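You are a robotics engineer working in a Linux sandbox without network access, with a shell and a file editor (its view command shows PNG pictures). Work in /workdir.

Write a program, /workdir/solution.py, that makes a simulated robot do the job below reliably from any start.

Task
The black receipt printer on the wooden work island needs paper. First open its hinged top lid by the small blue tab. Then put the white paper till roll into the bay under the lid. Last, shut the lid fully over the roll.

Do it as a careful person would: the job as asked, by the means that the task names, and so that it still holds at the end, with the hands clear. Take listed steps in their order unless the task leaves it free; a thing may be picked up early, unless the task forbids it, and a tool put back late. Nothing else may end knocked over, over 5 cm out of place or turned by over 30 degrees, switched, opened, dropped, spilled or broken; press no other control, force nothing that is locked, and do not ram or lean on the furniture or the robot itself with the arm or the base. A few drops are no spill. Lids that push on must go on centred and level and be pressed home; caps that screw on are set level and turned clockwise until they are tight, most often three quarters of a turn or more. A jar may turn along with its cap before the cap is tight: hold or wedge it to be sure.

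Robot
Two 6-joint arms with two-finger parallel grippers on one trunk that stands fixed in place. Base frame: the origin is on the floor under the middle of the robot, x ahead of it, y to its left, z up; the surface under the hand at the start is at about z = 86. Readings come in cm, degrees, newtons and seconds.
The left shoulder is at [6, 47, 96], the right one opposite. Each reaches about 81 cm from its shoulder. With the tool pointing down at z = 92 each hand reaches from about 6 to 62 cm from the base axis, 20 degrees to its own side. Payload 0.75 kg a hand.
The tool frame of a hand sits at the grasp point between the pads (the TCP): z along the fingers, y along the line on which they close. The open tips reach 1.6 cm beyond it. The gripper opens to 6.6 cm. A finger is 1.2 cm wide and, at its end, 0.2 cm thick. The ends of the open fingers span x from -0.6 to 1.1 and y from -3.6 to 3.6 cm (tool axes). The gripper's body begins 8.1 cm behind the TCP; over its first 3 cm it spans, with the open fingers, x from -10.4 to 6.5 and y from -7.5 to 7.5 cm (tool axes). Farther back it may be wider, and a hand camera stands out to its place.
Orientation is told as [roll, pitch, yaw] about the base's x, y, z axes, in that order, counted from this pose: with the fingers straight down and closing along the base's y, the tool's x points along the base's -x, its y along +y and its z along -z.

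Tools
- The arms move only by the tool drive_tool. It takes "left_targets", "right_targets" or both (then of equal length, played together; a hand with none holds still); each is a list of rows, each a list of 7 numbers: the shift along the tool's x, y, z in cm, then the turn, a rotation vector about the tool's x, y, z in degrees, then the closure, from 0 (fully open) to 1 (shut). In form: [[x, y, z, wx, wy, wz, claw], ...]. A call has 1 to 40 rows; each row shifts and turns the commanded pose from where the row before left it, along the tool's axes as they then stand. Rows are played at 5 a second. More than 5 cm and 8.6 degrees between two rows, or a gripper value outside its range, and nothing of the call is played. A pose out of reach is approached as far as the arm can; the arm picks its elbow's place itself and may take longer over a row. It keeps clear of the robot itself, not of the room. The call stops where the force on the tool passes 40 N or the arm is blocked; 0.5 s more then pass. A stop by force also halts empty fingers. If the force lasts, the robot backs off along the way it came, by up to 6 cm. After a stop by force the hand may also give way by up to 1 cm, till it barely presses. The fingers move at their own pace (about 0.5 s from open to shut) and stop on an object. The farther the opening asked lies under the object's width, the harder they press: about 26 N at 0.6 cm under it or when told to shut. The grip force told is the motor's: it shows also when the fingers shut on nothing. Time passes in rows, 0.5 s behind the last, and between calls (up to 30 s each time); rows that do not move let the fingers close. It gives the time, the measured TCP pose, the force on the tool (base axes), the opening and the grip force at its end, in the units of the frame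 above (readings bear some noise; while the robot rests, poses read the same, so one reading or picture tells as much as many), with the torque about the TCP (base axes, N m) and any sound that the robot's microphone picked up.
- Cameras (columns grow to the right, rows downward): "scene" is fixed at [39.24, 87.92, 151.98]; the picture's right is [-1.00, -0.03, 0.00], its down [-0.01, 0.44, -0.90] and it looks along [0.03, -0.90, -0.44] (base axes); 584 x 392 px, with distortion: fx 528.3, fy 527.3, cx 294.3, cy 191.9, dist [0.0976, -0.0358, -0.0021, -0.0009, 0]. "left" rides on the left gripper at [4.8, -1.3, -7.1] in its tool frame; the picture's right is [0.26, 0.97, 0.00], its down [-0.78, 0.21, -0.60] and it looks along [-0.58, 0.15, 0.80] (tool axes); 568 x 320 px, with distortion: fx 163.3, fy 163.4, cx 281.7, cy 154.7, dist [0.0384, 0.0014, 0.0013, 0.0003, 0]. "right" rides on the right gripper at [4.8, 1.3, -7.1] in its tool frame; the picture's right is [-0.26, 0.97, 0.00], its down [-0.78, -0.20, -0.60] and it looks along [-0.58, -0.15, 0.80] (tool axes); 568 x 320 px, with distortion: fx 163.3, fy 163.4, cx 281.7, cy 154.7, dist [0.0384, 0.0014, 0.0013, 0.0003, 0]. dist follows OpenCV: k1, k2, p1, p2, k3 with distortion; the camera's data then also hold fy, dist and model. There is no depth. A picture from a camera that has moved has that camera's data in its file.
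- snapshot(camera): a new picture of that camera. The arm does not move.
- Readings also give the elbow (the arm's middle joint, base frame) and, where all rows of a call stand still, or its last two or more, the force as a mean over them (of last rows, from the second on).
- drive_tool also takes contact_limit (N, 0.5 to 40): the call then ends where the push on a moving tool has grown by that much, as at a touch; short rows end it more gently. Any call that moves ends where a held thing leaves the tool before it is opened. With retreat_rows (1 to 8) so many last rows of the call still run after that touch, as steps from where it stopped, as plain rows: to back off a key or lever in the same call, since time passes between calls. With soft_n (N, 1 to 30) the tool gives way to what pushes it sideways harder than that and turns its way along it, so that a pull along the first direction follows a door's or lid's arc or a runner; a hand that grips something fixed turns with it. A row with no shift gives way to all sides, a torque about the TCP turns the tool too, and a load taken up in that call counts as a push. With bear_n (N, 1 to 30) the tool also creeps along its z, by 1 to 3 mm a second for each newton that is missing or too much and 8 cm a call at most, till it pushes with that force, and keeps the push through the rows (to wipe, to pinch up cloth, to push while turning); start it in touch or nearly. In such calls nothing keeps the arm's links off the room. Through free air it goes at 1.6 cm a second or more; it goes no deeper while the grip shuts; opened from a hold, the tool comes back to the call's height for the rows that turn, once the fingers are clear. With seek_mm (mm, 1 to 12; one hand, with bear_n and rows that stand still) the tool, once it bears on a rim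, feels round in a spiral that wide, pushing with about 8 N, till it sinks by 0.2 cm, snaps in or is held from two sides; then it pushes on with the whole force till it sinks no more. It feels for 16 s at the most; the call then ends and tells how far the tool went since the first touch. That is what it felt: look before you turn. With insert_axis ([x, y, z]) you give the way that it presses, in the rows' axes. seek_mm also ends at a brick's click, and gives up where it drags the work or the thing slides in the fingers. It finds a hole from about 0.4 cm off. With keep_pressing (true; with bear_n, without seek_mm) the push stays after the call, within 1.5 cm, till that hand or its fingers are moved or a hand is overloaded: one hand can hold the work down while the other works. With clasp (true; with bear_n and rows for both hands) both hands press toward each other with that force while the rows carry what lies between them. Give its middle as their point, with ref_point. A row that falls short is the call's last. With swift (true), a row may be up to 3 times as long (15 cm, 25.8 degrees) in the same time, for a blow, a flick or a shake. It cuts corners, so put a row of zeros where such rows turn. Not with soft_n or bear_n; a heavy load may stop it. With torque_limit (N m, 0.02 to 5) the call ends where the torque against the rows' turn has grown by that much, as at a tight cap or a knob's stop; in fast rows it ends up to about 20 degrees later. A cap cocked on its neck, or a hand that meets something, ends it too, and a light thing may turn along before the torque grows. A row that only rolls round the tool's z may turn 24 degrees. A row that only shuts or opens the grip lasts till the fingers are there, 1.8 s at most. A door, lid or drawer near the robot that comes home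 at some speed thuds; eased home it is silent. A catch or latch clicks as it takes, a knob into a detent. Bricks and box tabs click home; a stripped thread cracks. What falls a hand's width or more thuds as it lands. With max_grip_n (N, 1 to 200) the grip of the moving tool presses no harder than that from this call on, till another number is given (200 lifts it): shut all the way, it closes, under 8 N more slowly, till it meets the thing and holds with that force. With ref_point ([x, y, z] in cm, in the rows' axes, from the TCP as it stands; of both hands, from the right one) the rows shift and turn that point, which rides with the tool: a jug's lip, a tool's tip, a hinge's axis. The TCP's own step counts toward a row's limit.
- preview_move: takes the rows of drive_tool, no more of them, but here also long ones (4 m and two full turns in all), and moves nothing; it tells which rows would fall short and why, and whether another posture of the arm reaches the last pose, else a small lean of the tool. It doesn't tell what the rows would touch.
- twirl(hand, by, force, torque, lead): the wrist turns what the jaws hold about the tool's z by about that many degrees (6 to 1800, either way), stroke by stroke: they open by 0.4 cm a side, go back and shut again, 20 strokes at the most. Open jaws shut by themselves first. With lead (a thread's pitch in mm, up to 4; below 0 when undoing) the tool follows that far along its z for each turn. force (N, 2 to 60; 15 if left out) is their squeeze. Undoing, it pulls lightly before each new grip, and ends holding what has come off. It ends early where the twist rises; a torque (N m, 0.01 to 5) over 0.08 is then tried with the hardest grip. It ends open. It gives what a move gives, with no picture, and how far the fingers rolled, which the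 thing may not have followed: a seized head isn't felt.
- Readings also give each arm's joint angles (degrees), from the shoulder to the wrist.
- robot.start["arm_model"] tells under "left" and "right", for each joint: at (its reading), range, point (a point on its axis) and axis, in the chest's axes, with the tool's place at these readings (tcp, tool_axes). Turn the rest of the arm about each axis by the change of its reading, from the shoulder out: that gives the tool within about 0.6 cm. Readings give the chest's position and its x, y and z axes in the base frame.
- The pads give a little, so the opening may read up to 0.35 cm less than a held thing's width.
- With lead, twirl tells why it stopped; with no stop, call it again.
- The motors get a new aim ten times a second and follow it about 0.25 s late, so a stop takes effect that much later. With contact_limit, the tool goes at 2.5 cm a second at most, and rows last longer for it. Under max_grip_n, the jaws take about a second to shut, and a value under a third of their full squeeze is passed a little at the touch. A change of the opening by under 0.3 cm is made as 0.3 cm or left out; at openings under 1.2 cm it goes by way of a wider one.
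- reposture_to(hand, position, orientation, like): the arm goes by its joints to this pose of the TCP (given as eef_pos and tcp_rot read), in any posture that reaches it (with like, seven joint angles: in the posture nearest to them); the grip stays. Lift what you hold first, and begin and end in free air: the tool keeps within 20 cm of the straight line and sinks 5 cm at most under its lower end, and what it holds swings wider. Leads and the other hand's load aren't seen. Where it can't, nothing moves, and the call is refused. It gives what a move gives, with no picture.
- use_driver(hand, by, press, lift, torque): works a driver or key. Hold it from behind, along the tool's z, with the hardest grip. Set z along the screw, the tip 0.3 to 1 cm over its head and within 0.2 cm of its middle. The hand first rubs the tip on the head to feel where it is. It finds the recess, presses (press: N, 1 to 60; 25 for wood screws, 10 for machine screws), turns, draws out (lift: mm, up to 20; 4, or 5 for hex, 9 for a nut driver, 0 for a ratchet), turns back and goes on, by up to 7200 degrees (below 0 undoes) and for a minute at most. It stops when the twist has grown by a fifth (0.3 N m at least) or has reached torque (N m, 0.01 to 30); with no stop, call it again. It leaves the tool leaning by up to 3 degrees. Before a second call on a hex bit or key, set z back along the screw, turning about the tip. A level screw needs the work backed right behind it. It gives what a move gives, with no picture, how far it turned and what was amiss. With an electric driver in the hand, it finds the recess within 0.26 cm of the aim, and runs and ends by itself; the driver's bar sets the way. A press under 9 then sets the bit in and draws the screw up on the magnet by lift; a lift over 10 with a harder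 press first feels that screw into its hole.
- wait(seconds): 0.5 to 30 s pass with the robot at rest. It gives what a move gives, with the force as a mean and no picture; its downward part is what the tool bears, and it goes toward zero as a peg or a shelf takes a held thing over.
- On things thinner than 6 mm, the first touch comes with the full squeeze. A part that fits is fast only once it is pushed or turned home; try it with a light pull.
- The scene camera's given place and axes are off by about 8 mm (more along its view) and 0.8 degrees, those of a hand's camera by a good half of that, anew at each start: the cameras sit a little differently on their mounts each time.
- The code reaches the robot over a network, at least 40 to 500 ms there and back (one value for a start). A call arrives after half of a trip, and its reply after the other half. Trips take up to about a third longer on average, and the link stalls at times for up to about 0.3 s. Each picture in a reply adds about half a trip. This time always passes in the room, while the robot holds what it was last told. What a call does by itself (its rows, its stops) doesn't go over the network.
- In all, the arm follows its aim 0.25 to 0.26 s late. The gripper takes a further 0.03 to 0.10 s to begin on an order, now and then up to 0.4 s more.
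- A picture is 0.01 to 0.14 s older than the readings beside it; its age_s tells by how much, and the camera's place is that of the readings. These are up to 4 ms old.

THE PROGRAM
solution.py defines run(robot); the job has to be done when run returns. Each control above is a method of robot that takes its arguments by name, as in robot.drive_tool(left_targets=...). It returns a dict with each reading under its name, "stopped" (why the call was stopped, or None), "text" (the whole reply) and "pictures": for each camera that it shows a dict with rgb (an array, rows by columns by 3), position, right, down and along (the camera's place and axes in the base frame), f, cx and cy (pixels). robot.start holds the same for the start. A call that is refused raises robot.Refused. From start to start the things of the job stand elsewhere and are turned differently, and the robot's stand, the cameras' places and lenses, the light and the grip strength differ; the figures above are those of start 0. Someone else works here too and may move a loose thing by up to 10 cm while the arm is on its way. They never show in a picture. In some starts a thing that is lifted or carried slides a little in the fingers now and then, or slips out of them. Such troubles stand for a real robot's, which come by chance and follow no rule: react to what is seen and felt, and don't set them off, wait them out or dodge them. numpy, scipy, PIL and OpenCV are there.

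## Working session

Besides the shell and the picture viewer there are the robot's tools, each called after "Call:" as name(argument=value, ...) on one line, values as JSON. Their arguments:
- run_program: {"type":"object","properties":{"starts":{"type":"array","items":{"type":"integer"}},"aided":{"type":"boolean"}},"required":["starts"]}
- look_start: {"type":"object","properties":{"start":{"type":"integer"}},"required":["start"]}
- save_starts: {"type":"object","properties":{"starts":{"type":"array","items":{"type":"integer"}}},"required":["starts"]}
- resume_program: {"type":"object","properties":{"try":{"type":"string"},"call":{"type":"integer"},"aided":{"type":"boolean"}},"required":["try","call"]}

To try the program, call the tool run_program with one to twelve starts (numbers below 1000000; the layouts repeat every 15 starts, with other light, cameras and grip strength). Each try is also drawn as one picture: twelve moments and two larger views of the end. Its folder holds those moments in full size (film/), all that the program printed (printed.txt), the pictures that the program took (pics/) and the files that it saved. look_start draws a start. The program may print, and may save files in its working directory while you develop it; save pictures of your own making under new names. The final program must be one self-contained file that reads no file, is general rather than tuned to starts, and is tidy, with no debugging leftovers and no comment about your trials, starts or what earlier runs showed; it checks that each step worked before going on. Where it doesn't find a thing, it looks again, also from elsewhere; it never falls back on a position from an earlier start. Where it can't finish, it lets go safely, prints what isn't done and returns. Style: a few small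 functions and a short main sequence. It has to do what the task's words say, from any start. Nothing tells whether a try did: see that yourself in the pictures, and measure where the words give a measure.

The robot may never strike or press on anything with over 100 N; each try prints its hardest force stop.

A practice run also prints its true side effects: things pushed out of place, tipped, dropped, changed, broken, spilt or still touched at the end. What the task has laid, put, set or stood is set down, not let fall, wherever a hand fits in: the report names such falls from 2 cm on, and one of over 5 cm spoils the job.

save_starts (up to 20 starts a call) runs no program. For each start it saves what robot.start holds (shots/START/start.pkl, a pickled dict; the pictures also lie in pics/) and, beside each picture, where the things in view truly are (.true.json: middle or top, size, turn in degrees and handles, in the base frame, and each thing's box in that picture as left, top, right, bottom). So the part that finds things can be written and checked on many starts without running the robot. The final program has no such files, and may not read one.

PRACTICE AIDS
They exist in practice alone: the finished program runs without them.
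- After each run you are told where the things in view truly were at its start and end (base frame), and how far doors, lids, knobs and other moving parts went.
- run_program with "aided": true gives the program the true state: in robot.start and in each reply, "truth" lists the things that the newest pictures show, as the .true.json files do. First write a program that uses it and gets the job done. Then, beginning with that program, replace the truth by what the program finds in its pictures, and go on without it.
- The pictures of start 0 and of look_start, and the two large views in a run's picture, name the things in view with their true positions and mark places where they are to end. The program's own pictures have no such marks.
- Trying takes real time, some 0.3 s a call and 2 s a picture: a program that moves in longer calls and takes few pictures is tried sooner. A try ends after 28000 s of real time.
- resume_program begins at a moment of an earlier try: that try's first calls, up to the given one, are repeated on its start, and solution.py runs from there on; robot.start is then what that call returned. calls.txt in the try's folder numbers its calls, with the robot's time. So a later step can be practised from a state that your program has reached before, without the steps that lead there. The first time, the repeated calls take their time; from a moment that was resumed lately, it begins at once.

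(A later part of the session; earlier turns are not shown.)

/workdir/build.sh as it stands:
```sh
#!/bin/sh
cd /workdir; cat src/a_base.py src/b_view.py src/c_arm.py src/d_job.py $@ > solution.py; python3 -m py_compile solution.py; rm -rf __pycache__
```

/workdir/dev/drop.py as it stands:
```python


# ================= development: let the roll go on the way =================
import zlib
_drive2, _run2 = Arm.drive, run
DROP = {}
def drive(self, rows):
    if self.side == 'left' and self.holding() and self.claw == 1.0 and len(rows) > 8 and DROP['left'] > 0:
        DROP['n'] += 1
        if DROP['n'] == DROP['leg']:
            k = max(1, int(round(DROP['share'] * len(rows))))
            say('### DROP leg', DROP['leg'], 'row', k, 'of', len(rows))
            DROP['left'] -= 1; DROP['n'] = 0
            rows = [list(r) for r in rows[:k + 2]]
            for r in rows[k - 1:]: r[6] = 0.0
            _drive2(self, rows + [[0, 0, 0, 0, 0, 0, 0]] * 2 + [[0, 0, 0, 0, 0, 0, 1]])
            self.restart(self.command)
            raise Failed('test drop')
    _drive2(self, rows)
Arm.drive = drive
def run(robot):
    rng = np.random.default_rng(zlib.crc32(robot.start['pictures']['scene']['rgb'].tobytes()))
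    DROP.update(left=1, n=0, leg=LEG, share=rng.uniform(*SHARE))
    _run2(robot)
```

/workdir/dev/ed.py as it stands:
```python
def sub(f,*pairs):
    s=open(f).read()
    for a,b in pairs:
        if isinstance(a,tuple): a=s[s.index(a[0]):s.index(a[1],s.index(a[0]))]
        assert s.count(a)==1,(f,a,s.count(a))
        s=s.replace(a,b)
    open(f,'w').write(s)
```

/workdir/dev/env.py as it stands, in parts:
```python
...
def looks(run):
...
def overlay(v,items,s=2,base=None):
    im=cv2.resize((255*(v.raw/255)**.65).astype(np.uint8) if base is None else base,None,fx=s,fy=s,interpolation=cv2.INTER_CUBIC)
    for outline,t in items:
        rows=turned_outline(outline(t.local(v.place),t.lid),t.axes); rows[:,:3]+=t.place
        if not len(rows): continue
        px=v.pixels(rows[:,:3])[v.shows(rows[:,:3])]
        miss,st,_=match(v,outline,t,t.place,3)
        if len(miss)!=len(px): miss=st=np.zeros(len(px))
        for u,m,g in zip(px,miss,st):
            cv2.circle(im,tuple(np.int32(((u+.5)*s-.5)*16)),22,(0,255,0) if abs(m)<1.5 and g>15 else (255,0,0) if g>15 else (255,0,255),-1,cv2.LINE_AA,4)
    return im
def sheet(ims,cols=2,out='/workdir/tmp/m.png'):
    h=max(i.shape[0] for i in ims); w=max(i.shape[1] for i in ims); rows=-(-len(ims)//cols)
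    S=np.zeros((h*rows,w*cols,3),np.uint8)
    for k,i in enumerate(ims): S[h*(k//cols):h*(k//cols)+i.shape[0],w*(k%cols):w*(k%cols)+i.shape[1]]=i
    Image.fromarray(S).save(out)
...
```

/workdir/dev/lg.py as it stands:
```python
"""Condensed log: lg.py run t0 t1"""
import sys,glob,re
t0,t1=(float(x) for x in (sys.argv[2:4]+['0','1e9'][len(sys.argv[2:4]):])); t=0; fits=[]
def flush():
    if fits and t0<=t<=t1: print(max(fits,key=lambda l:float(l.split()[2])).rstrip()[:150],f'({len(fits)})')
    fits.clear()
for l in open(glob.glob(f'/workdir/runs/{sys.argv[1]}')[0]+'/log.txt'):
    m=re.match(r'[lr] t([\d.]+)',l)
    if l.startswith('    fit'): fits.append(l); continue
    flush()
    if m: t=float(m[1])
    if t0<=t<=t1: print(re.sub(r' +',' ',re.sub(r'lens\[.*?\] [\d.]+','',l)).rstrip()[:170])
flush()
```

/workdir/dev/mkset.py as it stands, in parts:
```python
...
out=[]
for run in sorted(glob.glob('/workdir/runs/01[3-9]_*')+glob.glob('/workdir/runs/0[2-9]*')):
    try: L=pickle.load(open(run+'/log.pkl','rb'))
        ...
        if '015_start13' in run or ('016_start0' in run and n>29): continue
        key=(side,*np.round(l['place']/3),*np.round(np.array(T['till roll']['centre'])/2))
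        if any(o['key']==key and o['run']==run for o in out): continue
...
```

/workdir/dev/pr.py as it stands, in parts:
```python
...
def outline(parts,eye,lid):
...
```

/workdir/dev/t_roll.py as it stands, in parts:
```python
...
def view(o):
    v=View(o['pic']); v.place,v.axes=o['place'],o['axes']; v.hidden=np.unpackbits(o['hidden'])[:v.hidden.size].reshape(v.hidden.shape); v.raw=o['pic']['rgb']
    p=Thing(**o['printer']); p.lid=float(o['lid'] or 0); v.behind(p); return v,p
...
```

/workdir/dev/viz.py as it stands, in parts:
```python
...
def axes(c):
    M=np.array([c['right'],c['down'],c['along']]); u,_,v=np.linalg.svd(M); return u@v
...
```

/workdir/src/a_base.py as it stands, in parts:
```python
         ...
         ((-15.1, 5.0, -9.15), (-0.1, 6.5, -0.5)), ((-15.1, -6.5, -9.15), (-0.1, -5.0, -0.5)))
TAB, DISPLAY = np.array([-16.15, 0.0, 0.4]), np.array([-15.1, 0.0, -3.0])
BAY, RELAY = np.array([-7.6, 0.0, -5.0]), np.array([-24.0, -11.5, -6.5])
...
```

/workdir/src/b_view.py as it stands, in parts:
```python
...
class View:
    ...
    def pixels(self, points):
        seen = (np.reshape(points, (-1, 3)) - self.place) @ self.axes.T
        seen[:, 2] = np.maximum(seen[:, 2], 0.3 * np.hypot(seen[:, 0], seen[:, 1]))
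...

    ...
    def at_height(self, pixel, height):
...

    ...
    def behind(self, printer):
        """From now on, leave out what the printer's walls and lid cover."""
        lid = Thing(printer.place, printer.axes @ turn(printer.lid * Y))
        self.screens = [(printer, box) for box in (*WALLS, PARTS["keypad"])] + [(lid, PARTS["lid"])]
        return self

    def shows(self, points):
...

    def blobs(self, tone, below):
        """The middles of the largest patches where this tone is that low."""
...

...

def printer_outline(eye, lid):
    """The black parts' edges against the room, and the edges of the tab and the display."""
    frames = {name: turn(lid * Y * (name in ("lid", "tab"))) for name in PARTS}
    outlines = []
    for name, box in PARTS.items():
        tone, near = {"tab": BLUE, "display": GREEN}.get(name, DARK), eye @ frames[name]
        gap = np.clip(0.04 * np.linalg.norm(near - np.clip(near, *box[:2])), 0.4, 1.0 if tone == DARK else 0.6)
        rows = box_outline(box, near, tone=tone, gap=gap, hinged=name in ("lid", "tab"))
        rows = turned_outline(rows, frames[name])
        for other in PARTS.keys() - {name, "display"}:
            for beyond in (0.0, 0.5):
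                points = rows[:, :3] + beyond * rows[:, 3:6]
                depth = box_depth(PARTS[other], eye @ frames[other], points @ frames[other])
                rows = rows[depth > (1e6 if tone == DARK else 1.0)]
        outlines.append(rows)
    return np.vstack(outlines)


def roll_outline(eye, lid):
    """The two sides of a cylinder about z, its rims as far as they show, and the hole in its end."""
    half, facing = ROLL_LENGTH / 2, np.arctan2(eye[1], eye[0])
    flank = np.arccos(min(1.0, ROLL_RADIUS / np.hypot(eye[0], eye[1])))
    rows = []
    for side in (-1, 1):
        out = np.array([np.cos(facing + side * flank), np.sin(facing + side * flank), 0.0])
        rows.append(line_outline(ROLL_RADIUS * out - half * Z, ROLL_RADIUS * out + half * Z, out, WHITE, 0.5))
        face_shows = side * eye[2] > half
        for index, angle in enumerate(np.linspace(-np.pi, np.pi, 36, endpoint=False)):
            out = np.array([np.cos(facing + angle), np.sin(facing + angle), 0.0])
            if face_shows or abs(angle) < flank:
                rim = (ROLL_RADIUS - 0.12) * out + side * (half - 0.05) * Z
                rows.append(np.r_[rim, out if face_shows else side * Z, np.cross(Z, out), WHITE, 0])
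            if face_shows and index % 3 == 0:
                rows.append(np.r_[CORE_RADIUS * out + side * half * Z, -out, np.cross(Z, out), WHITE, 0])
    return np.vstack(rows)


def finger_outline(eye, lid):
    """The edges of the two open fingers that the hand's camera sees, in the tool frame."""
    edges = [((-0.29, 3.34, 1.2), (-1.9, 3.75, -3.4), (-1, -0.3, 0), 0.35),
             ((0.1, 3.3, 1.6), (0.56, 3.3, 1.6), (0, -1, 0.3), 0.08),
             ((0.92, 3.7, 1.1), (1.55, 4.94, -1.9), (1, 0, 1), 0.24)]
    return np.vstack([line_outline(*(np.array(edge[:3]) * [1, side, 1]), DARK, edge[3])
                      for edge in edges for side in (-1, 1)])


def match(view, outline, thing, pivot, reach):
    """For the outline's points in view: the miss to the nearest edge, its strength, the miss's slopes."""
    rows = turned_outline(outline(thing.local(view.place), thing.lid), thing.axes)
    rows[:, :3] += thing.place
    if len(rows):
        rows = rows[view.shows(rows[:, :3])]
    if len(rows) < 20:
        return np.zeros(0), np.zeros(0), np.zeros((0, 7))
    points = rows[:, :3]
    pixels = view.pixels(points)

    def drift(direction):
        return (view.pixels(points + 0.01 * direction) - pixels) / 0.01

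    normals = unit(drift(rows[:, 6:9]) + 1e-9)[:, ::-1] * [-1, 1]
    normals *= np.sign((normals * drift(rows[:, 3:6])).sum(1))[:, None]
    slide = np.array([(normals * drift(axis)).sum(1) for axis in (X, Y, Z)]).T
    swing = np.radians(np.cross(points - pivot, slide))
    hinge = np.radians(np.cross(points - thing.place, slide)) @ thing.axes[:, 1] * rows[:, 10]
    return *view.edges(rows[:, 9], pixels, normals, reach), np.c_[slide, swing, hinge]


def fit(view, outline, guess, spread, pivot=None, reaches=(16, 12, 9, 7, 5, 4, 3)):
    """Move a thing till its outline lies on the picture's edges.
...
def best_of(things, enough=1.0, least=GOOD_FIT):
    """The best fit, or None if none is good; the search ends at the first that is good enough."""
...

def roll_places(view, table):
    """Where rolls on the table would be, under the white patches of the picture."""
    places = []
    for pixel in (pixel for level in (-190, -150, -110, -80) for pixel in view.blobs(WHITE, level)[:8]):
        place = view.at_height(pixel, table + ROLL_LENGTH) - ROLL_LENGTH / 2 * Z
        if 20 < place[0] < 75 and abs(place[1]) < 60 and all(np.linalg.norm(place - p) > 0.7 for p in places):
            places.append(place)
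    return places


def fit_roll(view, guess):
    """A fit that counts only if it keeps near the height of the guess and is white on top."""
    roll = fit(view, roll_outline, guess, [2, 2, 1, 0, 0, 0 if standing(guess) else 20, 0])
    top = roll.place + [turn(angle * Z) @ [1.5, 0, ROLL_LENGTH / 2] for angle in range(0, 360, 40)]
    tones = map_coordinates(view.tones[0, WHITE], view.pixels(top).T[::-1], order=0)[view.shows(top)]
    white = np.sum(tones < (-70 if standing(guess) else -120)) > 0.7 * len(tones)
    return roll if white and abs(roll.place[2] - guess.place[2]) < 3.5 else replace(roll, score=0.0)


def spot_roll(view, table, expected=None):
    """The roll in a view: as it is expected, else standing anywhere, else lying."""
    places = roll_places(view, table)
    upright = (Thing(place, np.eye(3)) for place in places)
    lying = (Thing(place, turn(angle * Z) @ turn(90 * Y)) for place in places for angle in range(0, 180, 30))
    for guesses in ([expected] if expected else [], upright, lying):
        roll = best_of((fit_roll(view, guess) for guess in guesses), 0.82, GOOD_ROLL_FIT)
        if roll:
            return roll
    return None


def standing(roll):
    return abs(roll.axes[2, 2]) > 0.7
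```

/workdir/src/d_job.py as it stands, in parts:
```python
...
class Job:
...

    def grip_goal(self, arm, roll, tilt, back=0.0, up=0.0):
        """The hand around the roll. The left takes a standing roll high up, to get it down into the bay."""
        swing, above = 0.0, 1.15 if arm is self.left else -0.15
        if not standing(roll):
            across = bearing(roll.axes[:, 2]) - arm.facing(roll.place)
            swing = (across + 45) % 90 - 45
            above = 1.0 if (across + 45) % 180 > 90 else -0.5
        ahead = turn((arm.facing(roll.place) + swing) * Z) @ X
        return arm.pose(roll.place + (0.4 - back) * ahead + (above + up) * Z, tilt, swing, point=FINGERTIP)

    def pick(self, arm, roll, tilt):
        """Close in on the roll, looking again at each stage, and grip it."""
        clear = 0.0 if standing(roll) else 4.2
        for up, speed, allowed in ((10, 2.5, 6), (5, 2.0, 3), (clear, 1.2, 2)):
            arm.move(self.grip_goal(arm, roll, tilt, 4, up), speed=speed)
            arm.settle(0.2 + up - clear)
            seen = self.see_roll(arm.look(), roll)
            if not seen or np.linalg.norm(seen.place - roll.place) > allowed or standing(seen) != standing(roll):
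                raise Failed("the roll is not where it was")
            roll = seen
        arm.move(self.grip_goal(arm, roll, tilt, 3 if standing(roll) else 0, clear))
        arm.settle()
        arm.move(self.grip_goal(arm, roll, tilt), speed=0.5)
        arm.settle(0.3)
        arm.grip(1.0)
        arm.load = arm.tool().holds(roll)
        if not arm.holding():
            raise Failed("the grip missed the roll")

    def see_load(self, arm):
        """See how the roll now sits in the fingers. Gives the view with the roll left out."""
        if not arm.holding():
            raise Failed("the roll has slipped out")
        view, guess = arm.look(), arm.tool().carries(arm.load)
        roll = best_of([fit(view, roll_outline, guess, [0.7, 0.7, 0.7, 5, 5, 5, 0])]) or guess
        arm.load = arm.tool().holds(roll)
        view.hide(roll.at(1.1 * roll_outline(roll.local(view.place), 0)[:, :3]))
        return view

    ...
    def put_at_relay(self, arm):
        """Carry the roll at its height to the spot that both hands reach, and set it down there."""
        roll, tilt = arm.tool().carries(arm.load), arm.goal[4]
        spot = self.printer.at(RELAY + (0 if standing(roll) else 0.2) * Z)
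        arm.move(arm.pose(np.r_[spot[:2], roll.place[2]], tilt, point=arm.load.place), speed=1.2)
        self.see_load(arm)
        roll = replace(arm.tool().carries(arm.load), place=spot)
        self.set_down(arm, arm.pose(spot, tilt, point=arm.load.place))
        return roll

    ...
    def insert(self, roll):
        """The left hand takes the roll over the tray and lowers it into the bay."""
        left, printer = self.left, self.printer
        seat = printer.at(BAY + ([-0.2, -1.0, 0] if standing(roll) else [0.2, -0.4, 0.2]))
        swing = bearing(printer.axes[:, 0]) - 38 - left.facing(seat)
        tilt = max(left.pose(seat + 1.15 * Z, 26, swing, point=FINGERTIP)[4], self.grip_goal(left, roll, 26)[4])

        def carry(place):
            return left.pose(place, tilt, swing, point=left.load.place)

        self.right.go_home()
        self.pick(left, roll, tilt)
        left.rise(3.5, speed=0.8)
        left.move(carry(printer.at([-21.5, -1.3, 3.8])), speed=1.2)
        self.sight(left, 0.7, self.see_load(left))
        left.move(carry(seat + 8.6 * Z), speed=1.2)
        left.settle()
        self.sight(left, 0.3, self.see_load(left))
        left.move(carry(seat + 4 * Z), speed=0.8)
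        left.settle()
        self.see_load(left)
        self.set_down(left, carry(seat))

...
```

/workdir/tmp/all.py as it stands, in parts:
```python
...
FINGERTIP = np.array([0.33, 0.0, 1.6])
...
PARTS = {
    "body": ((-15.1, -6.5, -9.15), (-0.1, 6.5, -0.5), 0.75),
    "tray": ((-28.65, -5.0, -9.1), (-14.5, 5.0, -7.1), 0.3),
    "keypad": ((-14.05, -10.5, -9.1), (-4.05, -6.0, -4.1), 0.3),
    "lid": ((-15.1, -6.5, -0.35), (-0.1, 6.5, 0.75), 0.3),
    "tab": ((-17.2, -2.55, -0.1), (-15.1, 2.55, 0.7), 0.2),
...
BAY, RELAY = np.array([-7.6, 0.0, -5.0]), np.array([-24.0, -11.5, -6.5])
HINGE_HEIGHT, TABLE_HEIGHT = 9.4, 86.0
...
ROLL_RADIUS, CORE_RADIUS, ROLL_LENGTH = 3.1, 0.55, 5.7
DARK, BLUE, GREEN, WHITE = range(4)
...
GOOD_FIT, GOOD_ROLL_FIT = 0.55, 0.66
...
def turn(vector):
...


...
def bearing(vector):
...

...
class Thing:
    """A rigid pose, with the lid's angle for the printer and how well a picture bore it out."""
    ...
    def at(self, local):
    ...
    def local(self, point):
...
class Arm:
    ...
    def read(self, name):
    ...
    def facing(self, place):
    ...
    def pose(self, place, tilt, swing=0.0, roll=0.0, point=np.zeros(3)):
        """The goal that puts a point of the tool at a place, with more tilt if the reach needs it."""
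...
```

View /workdir/tmp/m.png

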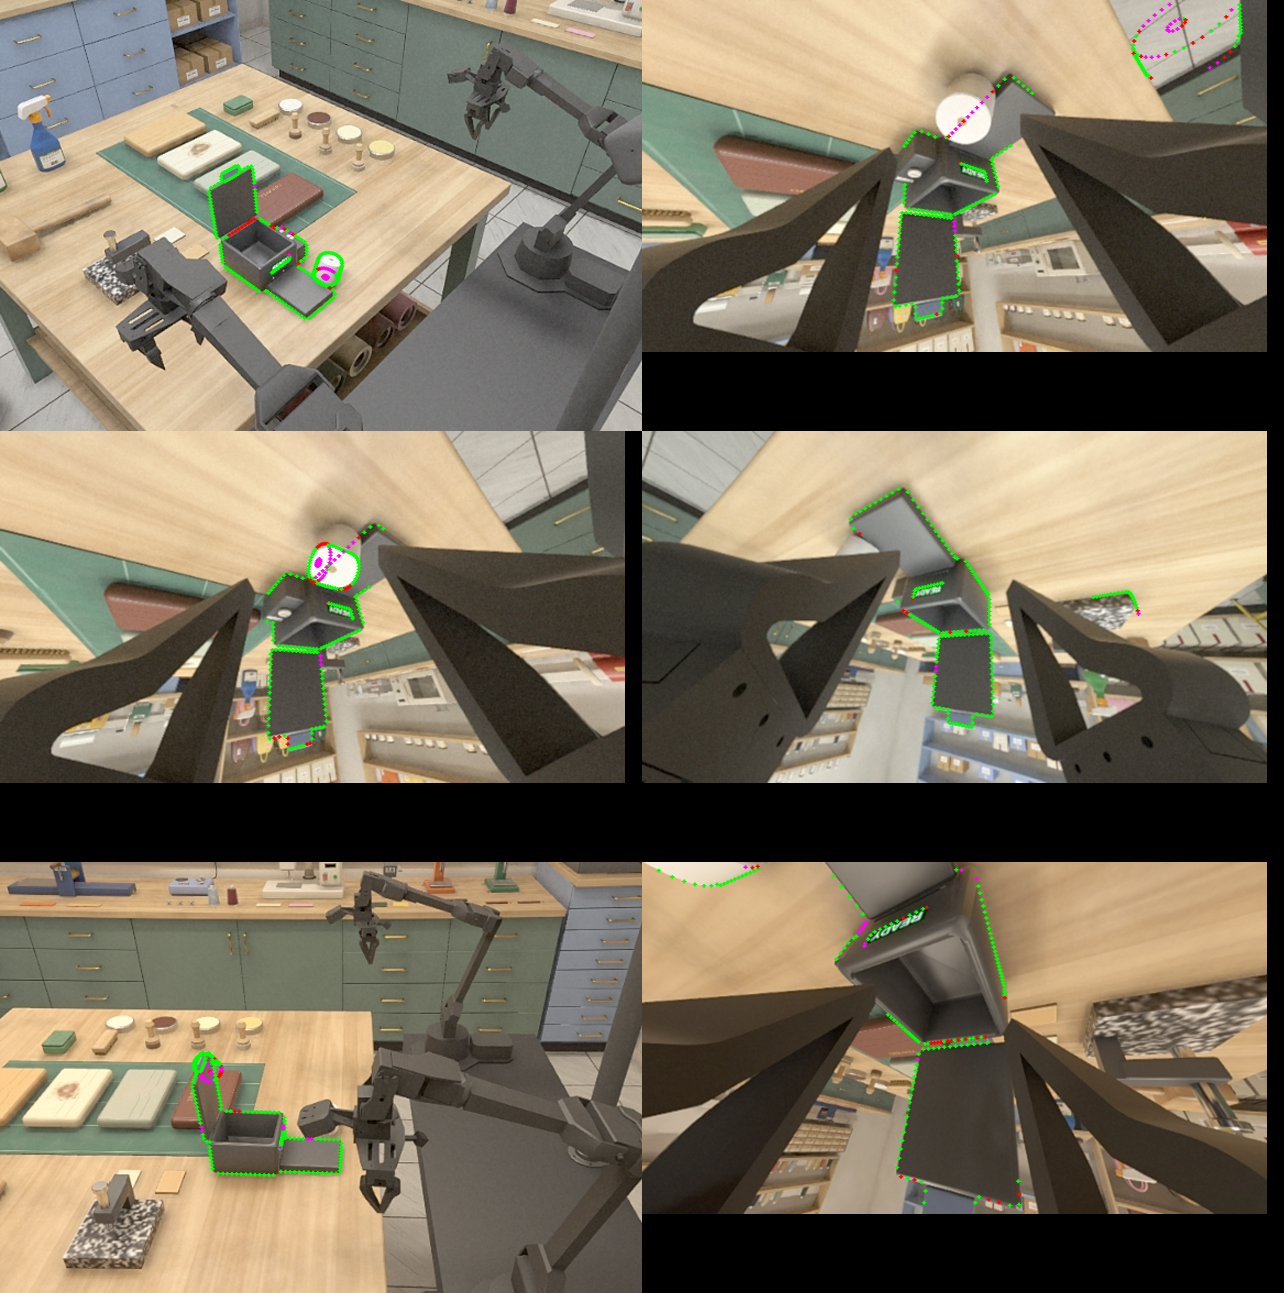

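```bash
cd /workdir && cat > tmp/e.py <<'EOF'
import sys; sys.path.insert(0,'dev')
from ed import sub
s=open('src/b_view.py').read()
s=s[:s.index('def roll_places')]+'''def roll_places(view, table):
    """Where rolls on the table would be, under the white patches of the picture."""
    places = []
    for pixel in (pixel for level in (-190, -150, -110, -80) for pixel in view.blobs(WHITE, level)[:8]):
        place = view.at_height(pixel, table + ROLL_LENGTH) - ROLL_LENGTH / 2 * Z
        if 20 < place[0] < 75 and abs(place[1]) < 60 and all(np.linalg.norm(place - p) > 0.7 for p in places):
            places.append(place)
    return places


def roll_guesses(view, table, expected):
    """The roll as expected, then standing, lying or leaning under any white patch."""
    if expected:
        yield expected
    places = roll_places(view, table)
    for angle, ways in ((0, [0]), (90, range(0, 180, 30)), (25, range(0, 360, 90)), (60, range(0, 360, 90))):
        for place, way in product(places, ways):
            yield Thing(place, turn(way * Z) @ turn(angle * Y))


def fit_roll(view, guess):
    """A fit that counts only if it keeps near the guess's height and is white on top. Upright ones are preferred."""
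    free = not standing(guess)
    roll = fit(view, roll_outline, guess, [2, 2, 1, 6 * free, 6 * free, 20 * free, 0])
    top = roll.place + [turn(angle * Z) @ [1.5, 0, ROLL_LENGTH / 2] for angle in range(0, 360, 40)]
    tones = map_coordinates(view.tones[0, WHITE], view.pixels(top).T[::-1], order=0)[view.shows(top)]
    white = np.sum(tones < (-120 if free else -70)) > 0.7 * len(tones)
    return replace(roll, score=(roll.score - 0.03 * free) * (white and abs(roll.place[2] - guess.place[2]) < 3.5))


def spot_roll(view, table, expected=None):
    return best_of((fit_roll(view, guess) for guess in roll_guesses(view, table, expected)), 0.8, GOOD_ROLL_FIT)


def lean(roll):
    return np.degrees(np.arccos(min(1.0, abs(roll.axes[2, 2]))))


def standing(roll):
    return lean(roll) < 10


def raised(roll):
    """How much higher than that of an upright roll its middle is, resting on a level floor."""
    angle = np.radians(lean(roll))
    return ROLL_RADIUS * np.sin(angle) - ROLL_LENGTH / 2 * (1 - np.cos(angle))


'''
open('src/b_view.py','w').write(s)
EOF
python3 tmp/e.py; sed -i "s/'\/workdir\/runs\/01\[3-9\]_\*')+glob.glob('\/workdir\/runs\/0\[2-9\]\*')/'\/workdir\/runs\/016_*')+glob.glob('\/workdir\/runs\/0[2-9]*')/; s/np.round(np.array(T\['till roll'\]\['centre'\])\/2))/np.round(np.array(T['till roll']['centre'])\/2),T['till roll'].get('tilt',0)\/\/10)/" dev/mkset.py; python3 dev/mkset.py
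cat > dev/t_spot.py <<'EOF'
"""spot_roll on the collected looks."""
import sys; sys.path.insert(0,'/workdir/dev')
from t_roll import *
def one(o):
    v,p=view(o); true=np.array(o['roll']['centre'])+[0,0,p.place[2]-95.4]; tilt=o['roll'].get('tilt',0); tilt=min(tilt,180-tilt)
    if o['opening']<6.4 or true[2]>92.5 or (tilt<10 and sys.argv[1]=='tilted'): return
    t0=time.process_time()
    F=[fit_roll(v,g) for g in roll_guesses(v,p.place[2]-HINGE_HEIGHT,None)] if tilt>=10 else None
    r=best_of(F,.8,GOOD_ROLL_FIT) if F else spot_roll(v,p.place[2]-HINGE_HEIGHT)
    vis=bool(v.shows(true[None]+2.85*Z)[0])
    ok=lambda t: np.linalg.norm(t.place-true)<3.5 and abs(lean(t)-tilt)<14
    return o['name'],o['side'],vis,tilt,r and round(float(r.score),2),r and round(lean(r)),r and (r.place-true).round(1).tolist(),bool(r and ok(r)),round(time.process_time()-t0,1),F and round(float(max([t.score for t in F if ok(t)]+[0])),2)
if __name__=='__main__':
    R=[r for r in Pool(2).map(one,S,1) if r]
    print(len(R),'right',sum(r[7] for r in R),'wrong',sum(1 for r in R if r[4] and not r[7]),'missed',sum(1 for r in R if not r[4] and r[2]),'maxtime',max(r[8] for r in R))
    for r in R:
        if r[3]>=10 or (r[4] and not r[7]) or (not r[4] and r[2]): print(*r)
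EOF
time python3 dev/t_spot.py all
```

```text
605 {'name': 'till roll', 'centre': [41.7, -10.0, 88.9], 'size': [6.2, 6.2, 5.7], 'yaw': 112.0, 'tilt': 1, 'foot_top_z': [86.0, 91.8]}
506 right 433 wrong 11 missed 16 maxtime 7.5
016_start0:13 scene True 0 None None None False 1.5 None
016_start10:17 left True 1 None None None False 1.5 None
016_start10:19 scene False 1 0.73 58 [-17.1, -3.9, -1.6] False 0.4 None
016_start2:41 scene True 0 None None None False 1.9 None
020_start0:15 scene True 0 None None None False 1.6 None
020_start3:14 scene True 1 0.83 0 [2.6, 2.4, -1.1] False 0.0 None
021_start1:19 scene False 1 0.74 30 [-16.4, -4.0, -1.0] False 1.8 None
021_start10:17 left True 0 None None None False 3.6 None
021_start10:19 scene False 1 0.74 28 [-16.6, -4.3, -1.5] False 0.4 None
021_start11:29 scene False 1 0.72 26 [-20.9, 8.3, -1.5] False 1.6 None
021_start13:7 left True 0 0.88 0 [-3.9, 0.6, 0.4] False 0.0 None
021_start13:8 left True 0 0.91 0 [-3.7, 0.7, 0.3] False 0.0 None
021_start13:9 left True 0 0.91 0 [-3.5, 0.6, 0.2] False 0.0 None
021_start13:14 scene True 1 0.83 0 [-2.9, 2.2, -1.2] False 0.0 None
021_start2:15 scene True 90 0.74 89 [-0.6, 0.3, 0.0] True 2.0 0.74
021_start2:16 right True 90 0.73 88 [-0.7, 0.6, -0.1] True 4.1 0.73
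021_start2:17 left True 90 0.74 89 [-0.7, 0.3, 0.8] True 3.2 0.74
021_start2:18 left True 90 0.74 89 [-0.5, 0.3, 0.8] True 2.9 0.74
021_start2:23 left True 89 0.67 89 [-0.4, 0.5, -0.1] True 2.3 0.67
021_start2:24 scene True 89 None None None False 1.8 0.42
021_start2:25 left True 89 None None None False 3.2 0.65
021_start2:26 left False 89 None None None False 0.0 []
021_start2:28 left True 89 None None None False 3.1 0.0
021_start7:19 scene True 1 0.82 31 [-0.6, -4.2, -1.4] False 1.2 None
021_start7:23 left True 1 None None None False 2.3 None
022_start21:32 left True 1 None None None False 1.5 None
022_start29:21 left True 4 None None None False 3.1 None
022_start33:17 left True 4 None None None False 2.8 None
022_start43:10 scene True 90 None None None False 1.7 0.0
022_start43:11 left True 90 None None None False 5.5 0.14
022_start43:12 right True 90 0.73 88 [-2.9, -1.1, 0.9] True 5.3 0.73
022_start43:13 left True 90 0.73 89 [-2.6, -0.2, 0.6] True 2.2 0.73
022_start43:14 left True 90 0.75 90 [-2.5, -0.2, 0.7] True 2.2 0.75
022_start43:19 left True 89 0.69 90 [-2.6, -1.0, 0.3] True 4.6 0.69
022_start43:20 scene True 89 None None None False 1.6 0.0
022_start43:21 left True 89 0.68 88 [-2.5, -1.3, 0.5] True 2.4 0.68
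022_start43:22 left False 89 None None None False 0.0 []
022_start43:24 left True 89 None None None False 2.4 0.0
022_start48:15 scene True 23 0.88 20 [-0.2, 0.7, -1.0] True 1.7 0.88
022_start48:16 right True 23 0.72 52 [0.8, 2.4, -0.1] False 5.5 0.72
022_start48:17 left True 23 0.83 22 [-0.1, 1.4, 0.2] True 5.1 0.83
022_start48:18 right True 23 0.74 18 [-1.9, 0.0, 1.2] True 5.1 0.74
022_start48:19 right False 23 None None None False 1.6 0.0
022_start48:20 left False 23 None None None False 4.0 0.0
022_start48:21 right False 23 None None None False 2.8 0.0
022_start48:22 right False 23 None None None False 2.4 0.06
022_start48:29 right False 23 None None None False 3.0 0.0
real	2m32.683s
user	4m53.140s
sys	0m3.919s
```

```bash
cd /workdir && cat > dev/sr.py <<'EOF'
import sys; sys.path.insert(0,'/workdir/dev')
from t_roll import *
ims=[]
for n in sys.argv[1:]:
    o=[o for o in S if o['name']==n][0]; v,p=view(o); true=np.array(o['roll']['centre'])+[0,0,p.place[2]-95.4]
    F=[fit_roll(v,g) for g in roll_guesses(v,p.place[2]-HINGE_HEIGHT,None)]
    r=max(F,key=lambda t:t.score); print(n,round(r.score,2),round(lean(r)),r.place-true)
    s=3 if o['side']!='scene' else 6
    im=overlay(v,[(roll_outline,r)],s=s); c=np.int32(v.pixels(r.place)[0]*s); im=np.pad(im,((200,200),(200,200),(0,0)))
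    ims.append(im[max(c[1],0):c[1]+400,max(c[0],0):c[0]+400])
sheet(ims,3)
EOF
python3 dev/sr.py 021_start2:16 021_start2:18 021_start2:23 022_start43:14 022_start43:19 022_start48:16 022_start48:17 021_start10:19 021_start11:29
```

```text
021_start2:16 0.73 88 [-0.66  0.56 -0.13]
021_start2:18 0.74 89 [-0.55  0.3   0.8 ]
021_start2:23 0.67 89 [-0.44  0.46 -0.09]
022_start43:14 0.75 90 [-2.45 -0.2   0.66]
022_start43:19 0.69 90 [-2.58 -1.03  0.28]
022_start48:16 0.72 52 [ 0.84  2.44 -0.13]
022_start48:17 0.83 21 [-0.07  1.17 -0.03]
021_start10:19 0.74 28 [-16.59  -4.33  -1.5 ]
021_start11:29 0.72 26 [-20.88   8.34  -1.47]
```

View /workdir/tmp/m.png

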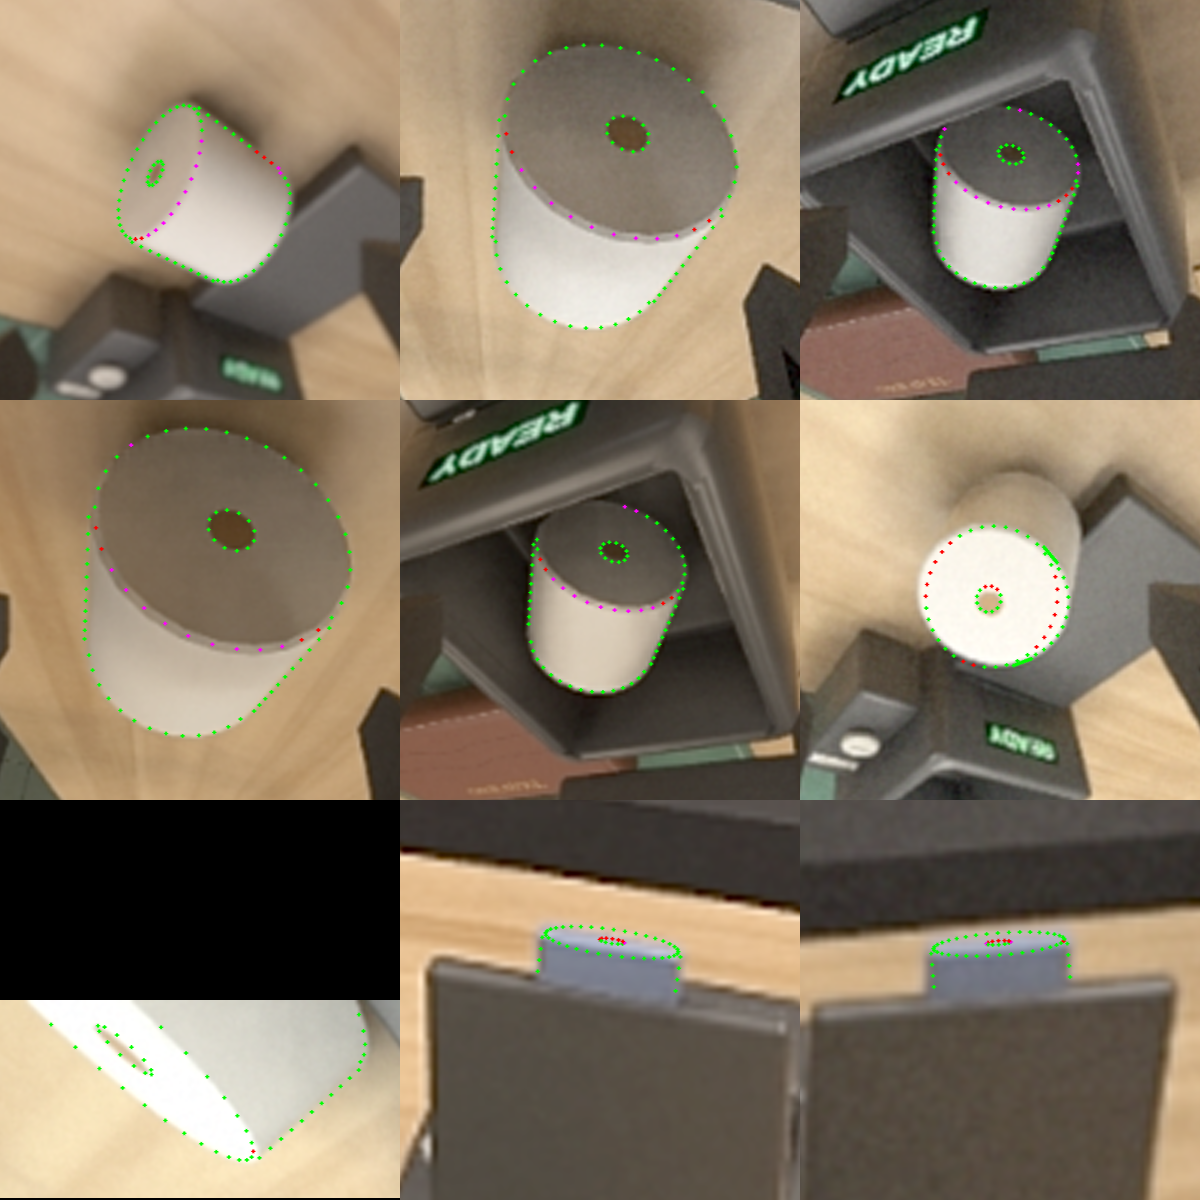

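```bash
cd /workdir && cat > tmp/e.py <<'EOF'
import sys; sys.path.insert(0,'dev')
from ed import sub
sub('src/b_view.py',
("def printer_outline(eye, lid):","def printer_outline(eye, printer):"),
("turn(lid * Y * (name in","turn(printer.lid * Y * (name in"),
("def roll_outline(eye, lid):","def roll_outline(eye, roll):"),
('''the hole in its end."""
''','''the hole in its end.

    Where the end meets the side, the one that faces up more is the whiter.
    """
'''),
('''                rows.append(np.r_[rim, out if face_shows else side * Z, np.cross(Z, out), WHITE, 0])
''','''                end_is_whiter = abs(angle) > flank or (side * Z - out) @ roll.axes[2] > 0
                rows.append(np.r_[rim, out if face_shows and end_is_whiter else side * Z, np.cross(Z, out), WHITE, 0])
'''),
("def finger_outline(eye, lid):","def finger_outline(eye, hand):"),
("outline(thing.local(view.place), thing.lid)","outline(thing.local(view.place), thing)"),
(("def roll_places","def spot_roll"),'''def roll_tops(view, table):
    """Where the tops of rolls on the table would be, going by the white patches of the picture."""
    tops = []
    for pixel in (pixel for level in (-190, -150, -110, -80) for pixel in view.blobs(WHITE, level)[:8]):
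        top = view.at_height(pixel, table + ROLL_LENGTH)
        if 20 < top[0] < 75 and abs(top[1]) < 60 and all(np.linalg.norm(top - other) > 0.7 for other in tops):
            tops.append(top)
    return tops


def roll_guesses(view, table, expected):
    """The roll as expected, then standing, lying or leaning under any white patch."""
    if expected:
        yield expected
    tops = roll_tops(view, table)
    for angle, ways in ((0, [0]), (90, range(0, 180, 30)), (25, range(0, 360, 90)), (60, range(0, 360, 90))):
        for top, way in product(tops, ways):
            axes = turn(way * Z) @ turn(angle * Y)
            yield Thing(top - ROLL_LENGTH / 2 * (axes[:, 2] if angle < 45 else Z), axes)


def fit_roll(view, guess):
    """A fit that counts only if it keeps near the guess's height and is white on top. Upright ones are preferred."""
    free = not standing(guess)
    roll = fit(view, roll_outline, guess, [2, 2, 1, 6 * free, 6 * free, 20 * free, 0])
    top = roll.place + [turn(angle * Z) @ [1.5, 0, ROLL_LENGTH / 2] for angle in range(0, 360, 40)]
    columns, rows = np.int32(view.pixels(top)[view.shows(top)]).T
    tones = view.tones[0][:, rows, columns]
    white = np.sum((tones[WHITE] < (-120 if free else -70)) & (tones[BLUE] > -70)) > 0.7 * len(rows)
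    return replace(roll, score=(roll.score - 0.03 * free) * (white and abs(roll.place[2] - guess.place[2]) < 3.5))


'''))
sub('src/d_job.py',("roll_outline(roll.local(view.place), 0)","roll_outline(roll.local(view.place), roll)"))
sub('dev/env.py',("outline(t.local(v.place),t.lid)","outline(t.local(v.place),t)"))
EOF
python3 tmp/e.py; time python3 dev/t_spot.py all
```

```text
506 right 436 wrong 9 missed 14 maxtime 8.5
016_start0:13 scene True 0 None None None False 1.5 None
016_start10:17 left True 1 None None None False 1.4 None
016_start2:41 scene True 0 None None None False 1.9 None
020_start0:15 scene True 0 None None None False 1.5 None
020_start3:14 scene True 1 0.83 0 [2.6, 2.4, -1.1] False 0.0 None
021_start1:6 right True 0 None None None False 2.1 None
021_start10:17 left True 0 None None None False 3.5 None
021_start13:7 left True 0 0.88 0 [-3.9, 0.6, 0.4] False 0.0 None
021_start13:8 left True 0 0.91 0 [-3.7, 0.7, 0.3] False 0.0 None
021_start13:9 left True 0 0.91 0 [-3.5, 0.6, 0.2] False 0.0 None
021_start13:14 scene True 1 0.83 0 [-2.9, 2.2, -1.2] False 0.0 None
021_start2:15 scene True 90 0.82 89 [-0.5, 0.2, -0.0] True 2.1 0.82
021_start2:16 right True 90 0.8 89 [-0.7, 0.6, -0.2] True 4.2 0.81
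021_start2:17 left True 90 0.87 90 [-0.7, 0.3, 0.8] True 3.3 0.87
021_start2:18 left True 90 0.86 89 [-0.5, 0.3, 0.8] True 3.6 0.87
021_start2:23 left True 89 0.82 89 [-0.4, 0.4, -0.2] True 2.9 0.83
021_start2:24 scene True 89 0.8 87 [1.0, -0.8, -1.5] True 2.1 0.8
021_start2:25 left True 89 0.79 89 [-0.7, 0.1, 0.5] True 3.5 0.79
021_start2:26 left False 89 None None None False 0.0 []
021_start2:28 left True 89 None None None False 3.1 0.0
021_start7:23 left True 1 None None None False 2.3 None
022_start21:32 left True 1 None None None False 1.4 None
022_start29:8 right False 0 0.7 46 [-8.7, 1.9, 0.1] False 2.0 None
022_start29:21 left True 4 None None None False 3.2 None
022_start33:17 left True 4 None None None False 2.8 None
022_start43:10 scene True 90 None None None False 1.7 0.0
022_start43:11 left True 90 None None None False 5.7 0.19
022_start43:12 right True 90 0.87 90 [-2.9, -1.2, 0.9] True 5.3 0.88
022_start43:13 left True 90 0.83 90 [-2.6, -0.2, 0.6] True 2.4 0.84
022_start43:14 left True 90 0.86 89 [-2.5, -0.2, 0.7] True 2.2 0.87
022_start43:19 left True 89 0.82 88 [-2.5, -1.1, 0.2] True 4.9 0.82
022_start43:20 scene True 89 0.75 88 [-2.1, -3.2, -1.5] False 1.7 0.38
022_start43:21 left True 89 0.82 88 [-2.5, -1.3, 0.4] True 2.5 0.82
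022_start43:22 left False 89 None None None False 0.0 []
022_start43:24 left True 89 None None None False 2.5 0.0
022_start48:15 scene True 23 0.88 20 [-0.4, 1.0, -0.7] True 1.7 0.89
022_start48:16 right True 23 0.72 22 [-1.2, 0.6, 0.7] True 5.6 0.72
022_start48:17 left True 23 0.83 21 [-0.1, 1.4, 0.2] True 5.2 0.83
022_start48:18 right True 23 0.73 18 [-1.9, 0.0, 1.2] True 5.6 0.73
022_start48:19 right False 23 None None None False 1.7 0.0
022_start48:20 left False 23 0.68 84 [-17.6, 2.7, 0.1] False 4.4 0.0
022_start48:21 right False 23 None None None False 3.0 0.0
022_start48:22 right False 23 None None None False 2.6 0.07
022_start48:29 right False 23 0.75 88 [-20.5, -8.3, 0.1] False 3.4 0.0
real	2m35.971s
user	4m57.729s
sys	0m3.864s
```

```bash
cd /workdir && sed -i 's/if 20 < top\[0\] < 75/if 27 < top[0] < 75/' src/b_view.py && python3 dev/sr.py 021_start1:6 022_start29:8 022_start48:16 022_start48:18 020_start0:15 021_start10:17; python3 dev/lg.py 021_start1 55 72 | cut -c1-150
```

```text
021_start1:6 0.51 67 [-1.27 -2.4   1.83]
022_start29:8 0.6 89 [-8.35 -1.73 -0.95]
022_start48:16 0.72 22 [-1.23  0.61  0.7 ]
022_start48:18 0.73 18 [-1.95  0.02  1.17]
020_start0:15 0.35 0 [ 4.35 17.03  0.54]
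021_start10:17 0.07 89 [ 6.57 -3.02 -5.72]
r t55.0 n3 goal[ 39.8 0.3 103.1 0. 32. 90. ] err[-0.09 -0.04 -0.23] F[ 3. 3. -4.] o6.61 q[63. -2. 56.]
r t57.1 nhome goal[ 29.5 -49.1 116. 0. 0. 0. ] err[ 0.59 0.08 -0.52] F[12. 1. 8.] o6.61 q[ 90. 0. 109.]
l t60.7 nhome goal[ 29.3 46. 116.9 0. 0. 0. ] err[ 0.39 -0.07 -0.92] F[ 1. -1. -9.] o6.61 q[ 91. 0. 109.]
 scene #4 lid:92.4[65.9, 5.8, 103.2] roll:[46.8, -20.0, 88.8]0
    fit prin 0.90 at[65.04  4.14 94.86] d[ 0.05  0.1  -0.  ] r[-0.  -0.  -0.8] lid 91.7 (1)
 scene #5 lid:92.4[65.9, 5.8, 103.2] roll:[46.8, -20.0, 88.8]0
    fit roll 0.92 at[ 46.02 -21.97  88.58] d[0.13 0.04 0.27] r[-0.  0.  0.] lid 0.0 (2)
r t65.0 n13 goal[ 38.5 -27. 102.9 0. 24. 0. ] err[-0.21 -0.36 -0.68] F[ 1. -1. 8.] o6.61 q[110. -2. 54.]
 look right #6 lid:92.4[65.9, 5.8, 103.2] roll:[46.8, -20.0, 88.8]0
    fit prin 0.88 at[65.82  3.97 94.79] d[ 0.35  0.2  -0.15] r[ 0.1 -0.5 -0.4] lid 91.4 (6)
 cal right skew[2.4 2.1 1.4] shift[-0.59 -2.4 0.44] change[-0.09 -0.32 0.41]
    fit roll 0.91 at[ 45.81 -22.35  89.19] d[-0.42 -0.31  0.88] r[-0.  0. -0.] lid 0.0 (1)
r t67.8 n5 goal[ 42.6 -24.5 100.7 0. 20. 0. ] err[-0.1 -0.06 -0.57] F[-11. -7. -4.] o6.61 q[100. -3. 54.]
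 look right #7 lid:92.4[65.9, 5.8, 103.2] roll:[46.8, -20.0, 88.8]0
    fit roll 0.90 at[ 45.72 -22.28  89.37] d[-0.09  0.07  0.18] r[-0.  0.  0.] lid 0.0 (1)
r t69.9 n4 goal[ 42.5 -24.4 95.8 0. 20. 0. ] err[-0.12 -0.12 -0.29] F[1. 2. 6.] o6.61 q[105. -3. 47.]
 look right #8 lid:92.4[65.9, 5.8, 103.2] roll:[46.8, -20.0, 88.8]0
    fit roll 0.91 at[ 45.8  -22.18  89.32] d[ 0.08  0.1  -0.05] r[-0. -0.  0.] lid 0.0 (1)
```

View /workdir/tmp/m.png

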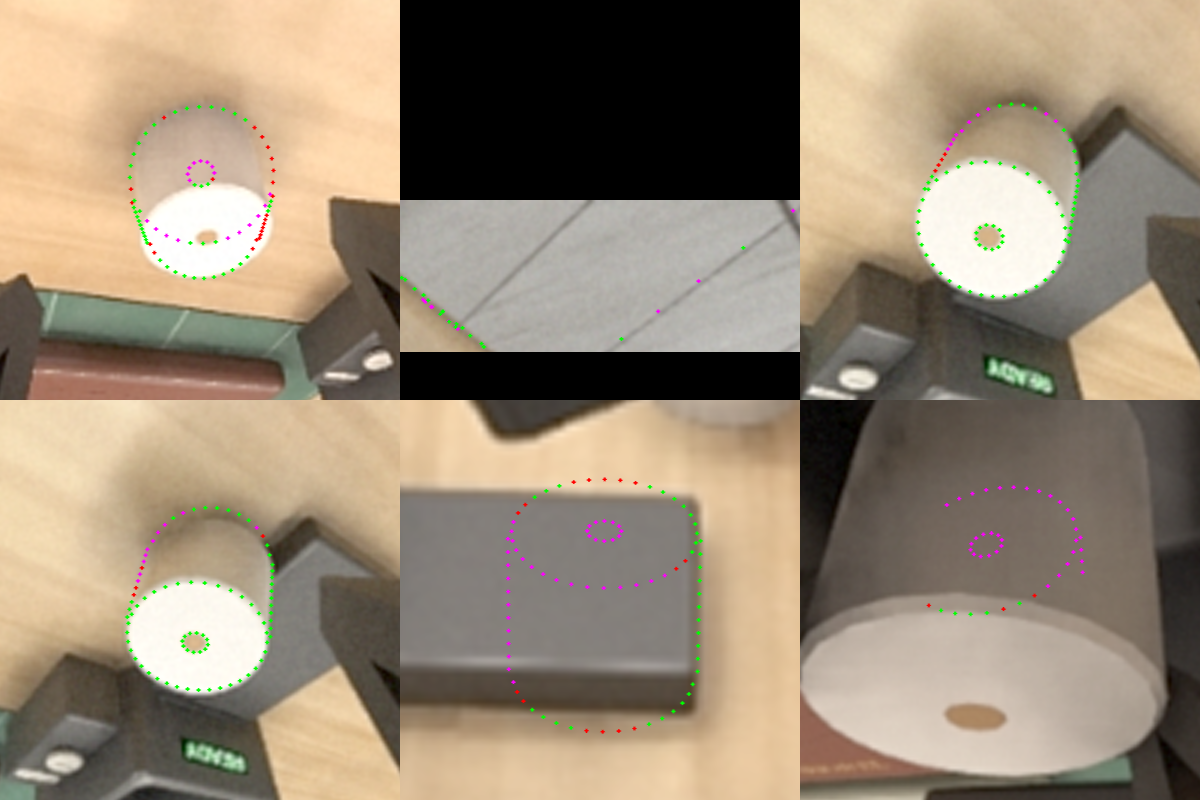

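```bash
cd /workdir && cat > tmp/e.py <<'EOF'
import sys; sys.path.insert(0,'dev')
from ed import sub
sub('src/b_view.py',
(("    columns, rows = np.int32","    return replace(roll, score=(roll"),
'''    tones = map_coordinates(view.tones[0, WHITE], view.pixels(top).T[::-1], order=0)[view.shows(top)]
    white = np.sum(tones < (-120 if free else -70)) > 0.7 * len(tones)
'''),
('''[(lid, PARTS["lid"])]''','''[(lid, PARTS["lid"]), (lid, PARTS["tab"])]'''))
sub('src/d_job.py',
(("    def grip_goal(","    def pick("),'''    def grip_goal(self, arm, roll, tilt, back=0.0, up=0.0):
        """The hand around the roll, across its middle or its ends. The left grips high, to get down into the bay."""
        axis = roll.axes[:, 2] * np.sign(roll.axes[2, 2] + 1e-9)
        across = (bearing(axis) - arm.facing(roll.place) + 90) % 180 - 90
        swing, spot = 0.0 if standing(roll) else across, roll.place + (1.15 if arm is self.left else -0.15) * axis
        if lean(roll) > 75:
            by_ends = abs(across) > 45
            swing, spot = across - 90 * np.sign(across) * by_ends, roll.place + (1.0 if by_ends else -0.5) * Z
        ahead = turn((arm.facing(roll.place) + swing) * Z) @ X
        return arm.pose(spot + (0.4 - back) * ahead + up * Z, tilt, swing, point=FINGERTIP)

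'''),
("spot = self.printer.at(RELAY + (0 if standing(roll) else 0.2) * Z)","spot = self.printer.at(RELAY + raised(roll) * Z)"),
("else [0.2, -0.4, 0.2]))","else [0.2, -0.3, raised(roll)]))"),
)
EOF
python3 tmp/e.py; python3 dev/t_spot.py all | grep -v "True [0-9.]* [0-9.]*$"
```

```text
506 right 435 wrong 12 missed 13 maxtime 5.6
016_start0:13 scene True 0 None None None False 0.8 None
016_start10:17 left True 1 None None None False 1.6 None
016_start10:19 scene False 1 0.73 89 [-17.5, -4.0, -1.6] False 0.3 None
016_start2:41 scene True 0 None None None False 1.2 None
020_start0:15 scene True 0 None None None False 0.8 None
020_start3:14 scene True 1 0.83 0 [2.6, 2.4, -1.1] False 0.0 None
021_start1:19 scene False 1 0.71 88 [-17.2, -4.0, -1.5] False 1.8 None
021_start10:17 left True 0 None None None False 3.6 None
021_start10:19 scene False 1 0.71 89 [-16.8, -4.5, -1.6] False 0.3 None
021_start11:29 scene False 1 0.71 89 [-21.1, 8.2, -1.6] False 1.4 None
021_start13:7 left True 0 0.88 0 [-3.9, 0.6, 0.4] False 0.0 None
021_start13:8 left True 0 0.91 0 [-3.7, 0.7, 0.3] False 0.0 None
021_start13:9 left True 0 0.91 0 [-3.5, 0.6, 0.2] False 0.0 None
021_start13:14 scene True 1 0.83 0 [-2.9, 2.2, -1.2] False 0.0 None
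021_start14:19 scene True 1 0.75 30 [-0.8, -1.6, -1.6] False 2.0 None
021_start2:26 left False 89 None None None False 0.0 []
021_start2:28 left True 89 None None None False 3.0 0.0
021_start4:23 scene False 1 0.78 32 [-2.5, -0.1, -1.6] False 2.1 None
021_start7:23 left True 1 None None None False 2.3 None
022_start21:32 left True 1 None None None False 1.5 None
022_start29:21 left True 4 None None None False 3.2 None
022_start33:17 left True 4 None None None False 2.8 None
022_start43:10 scene True 90 None None None False 0.8 0.0
022_start43:11 left True 90 None None None False 5.6 0.19
022_start43:20 scene True 89 0.75 88 [-2.1, -3.2, -1.5] False 0.7 0.38
022_start43:22 left False 89 None None None False 0.0 []
022_start43:24 left True 89 None None None False 2.5 0.0
022_start48:19 right False 23 None None None False 1.5 0.0
022_start48:20 left False 23 None None None False 2.9 0.0
022_start48:21 right False 23 None None None False 1.2 0.0
022_start48:22 right False 23 None None None False 2.3 0.07
022_start48:29 right False 23 None None None False 0.8 0.0
```

```bash
cd /workdir && cat > tmp/e.py <<'EOF'
import sys; sys.path.insert(0,'dev')
from ed import sub
sub('src/b_view.py',('''[(lid, PARTS["lid"]), (lid, PARTS["tab"])]''','''[(lid, LID_AND_TAB)]'''))
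sub('src/a_base.py',('''TAB, DISPLAY =''','''LID_AND_TAB = ((-18.5, -6.5, -1.0), (-0.1, 6.5, 1.5))
TAB, DISPLAY ='''))
EOF
python3 tmp/e.py; python3 dev/sr.py 021_start10:19 021_start11:29 021_start1:19 016_start10:19; echo "LEG, SHARE = 1, (0.55, 1.0)" > tmp/cfg.py; ./build.sh dev/debug.py dev/drop.py tmp/cfg.py
```

```text
021_start10:19 0.0 0 [-17.19  -4.19  -1.45]
021_start11:29 0.6 52 [-2.45 47.24 -1.78]
021_start1:19 0.5 47 [-6.48 51.07 -0.63]
016_start10:19 0.0 0 [-17.96  -3.79  -1.45]
```

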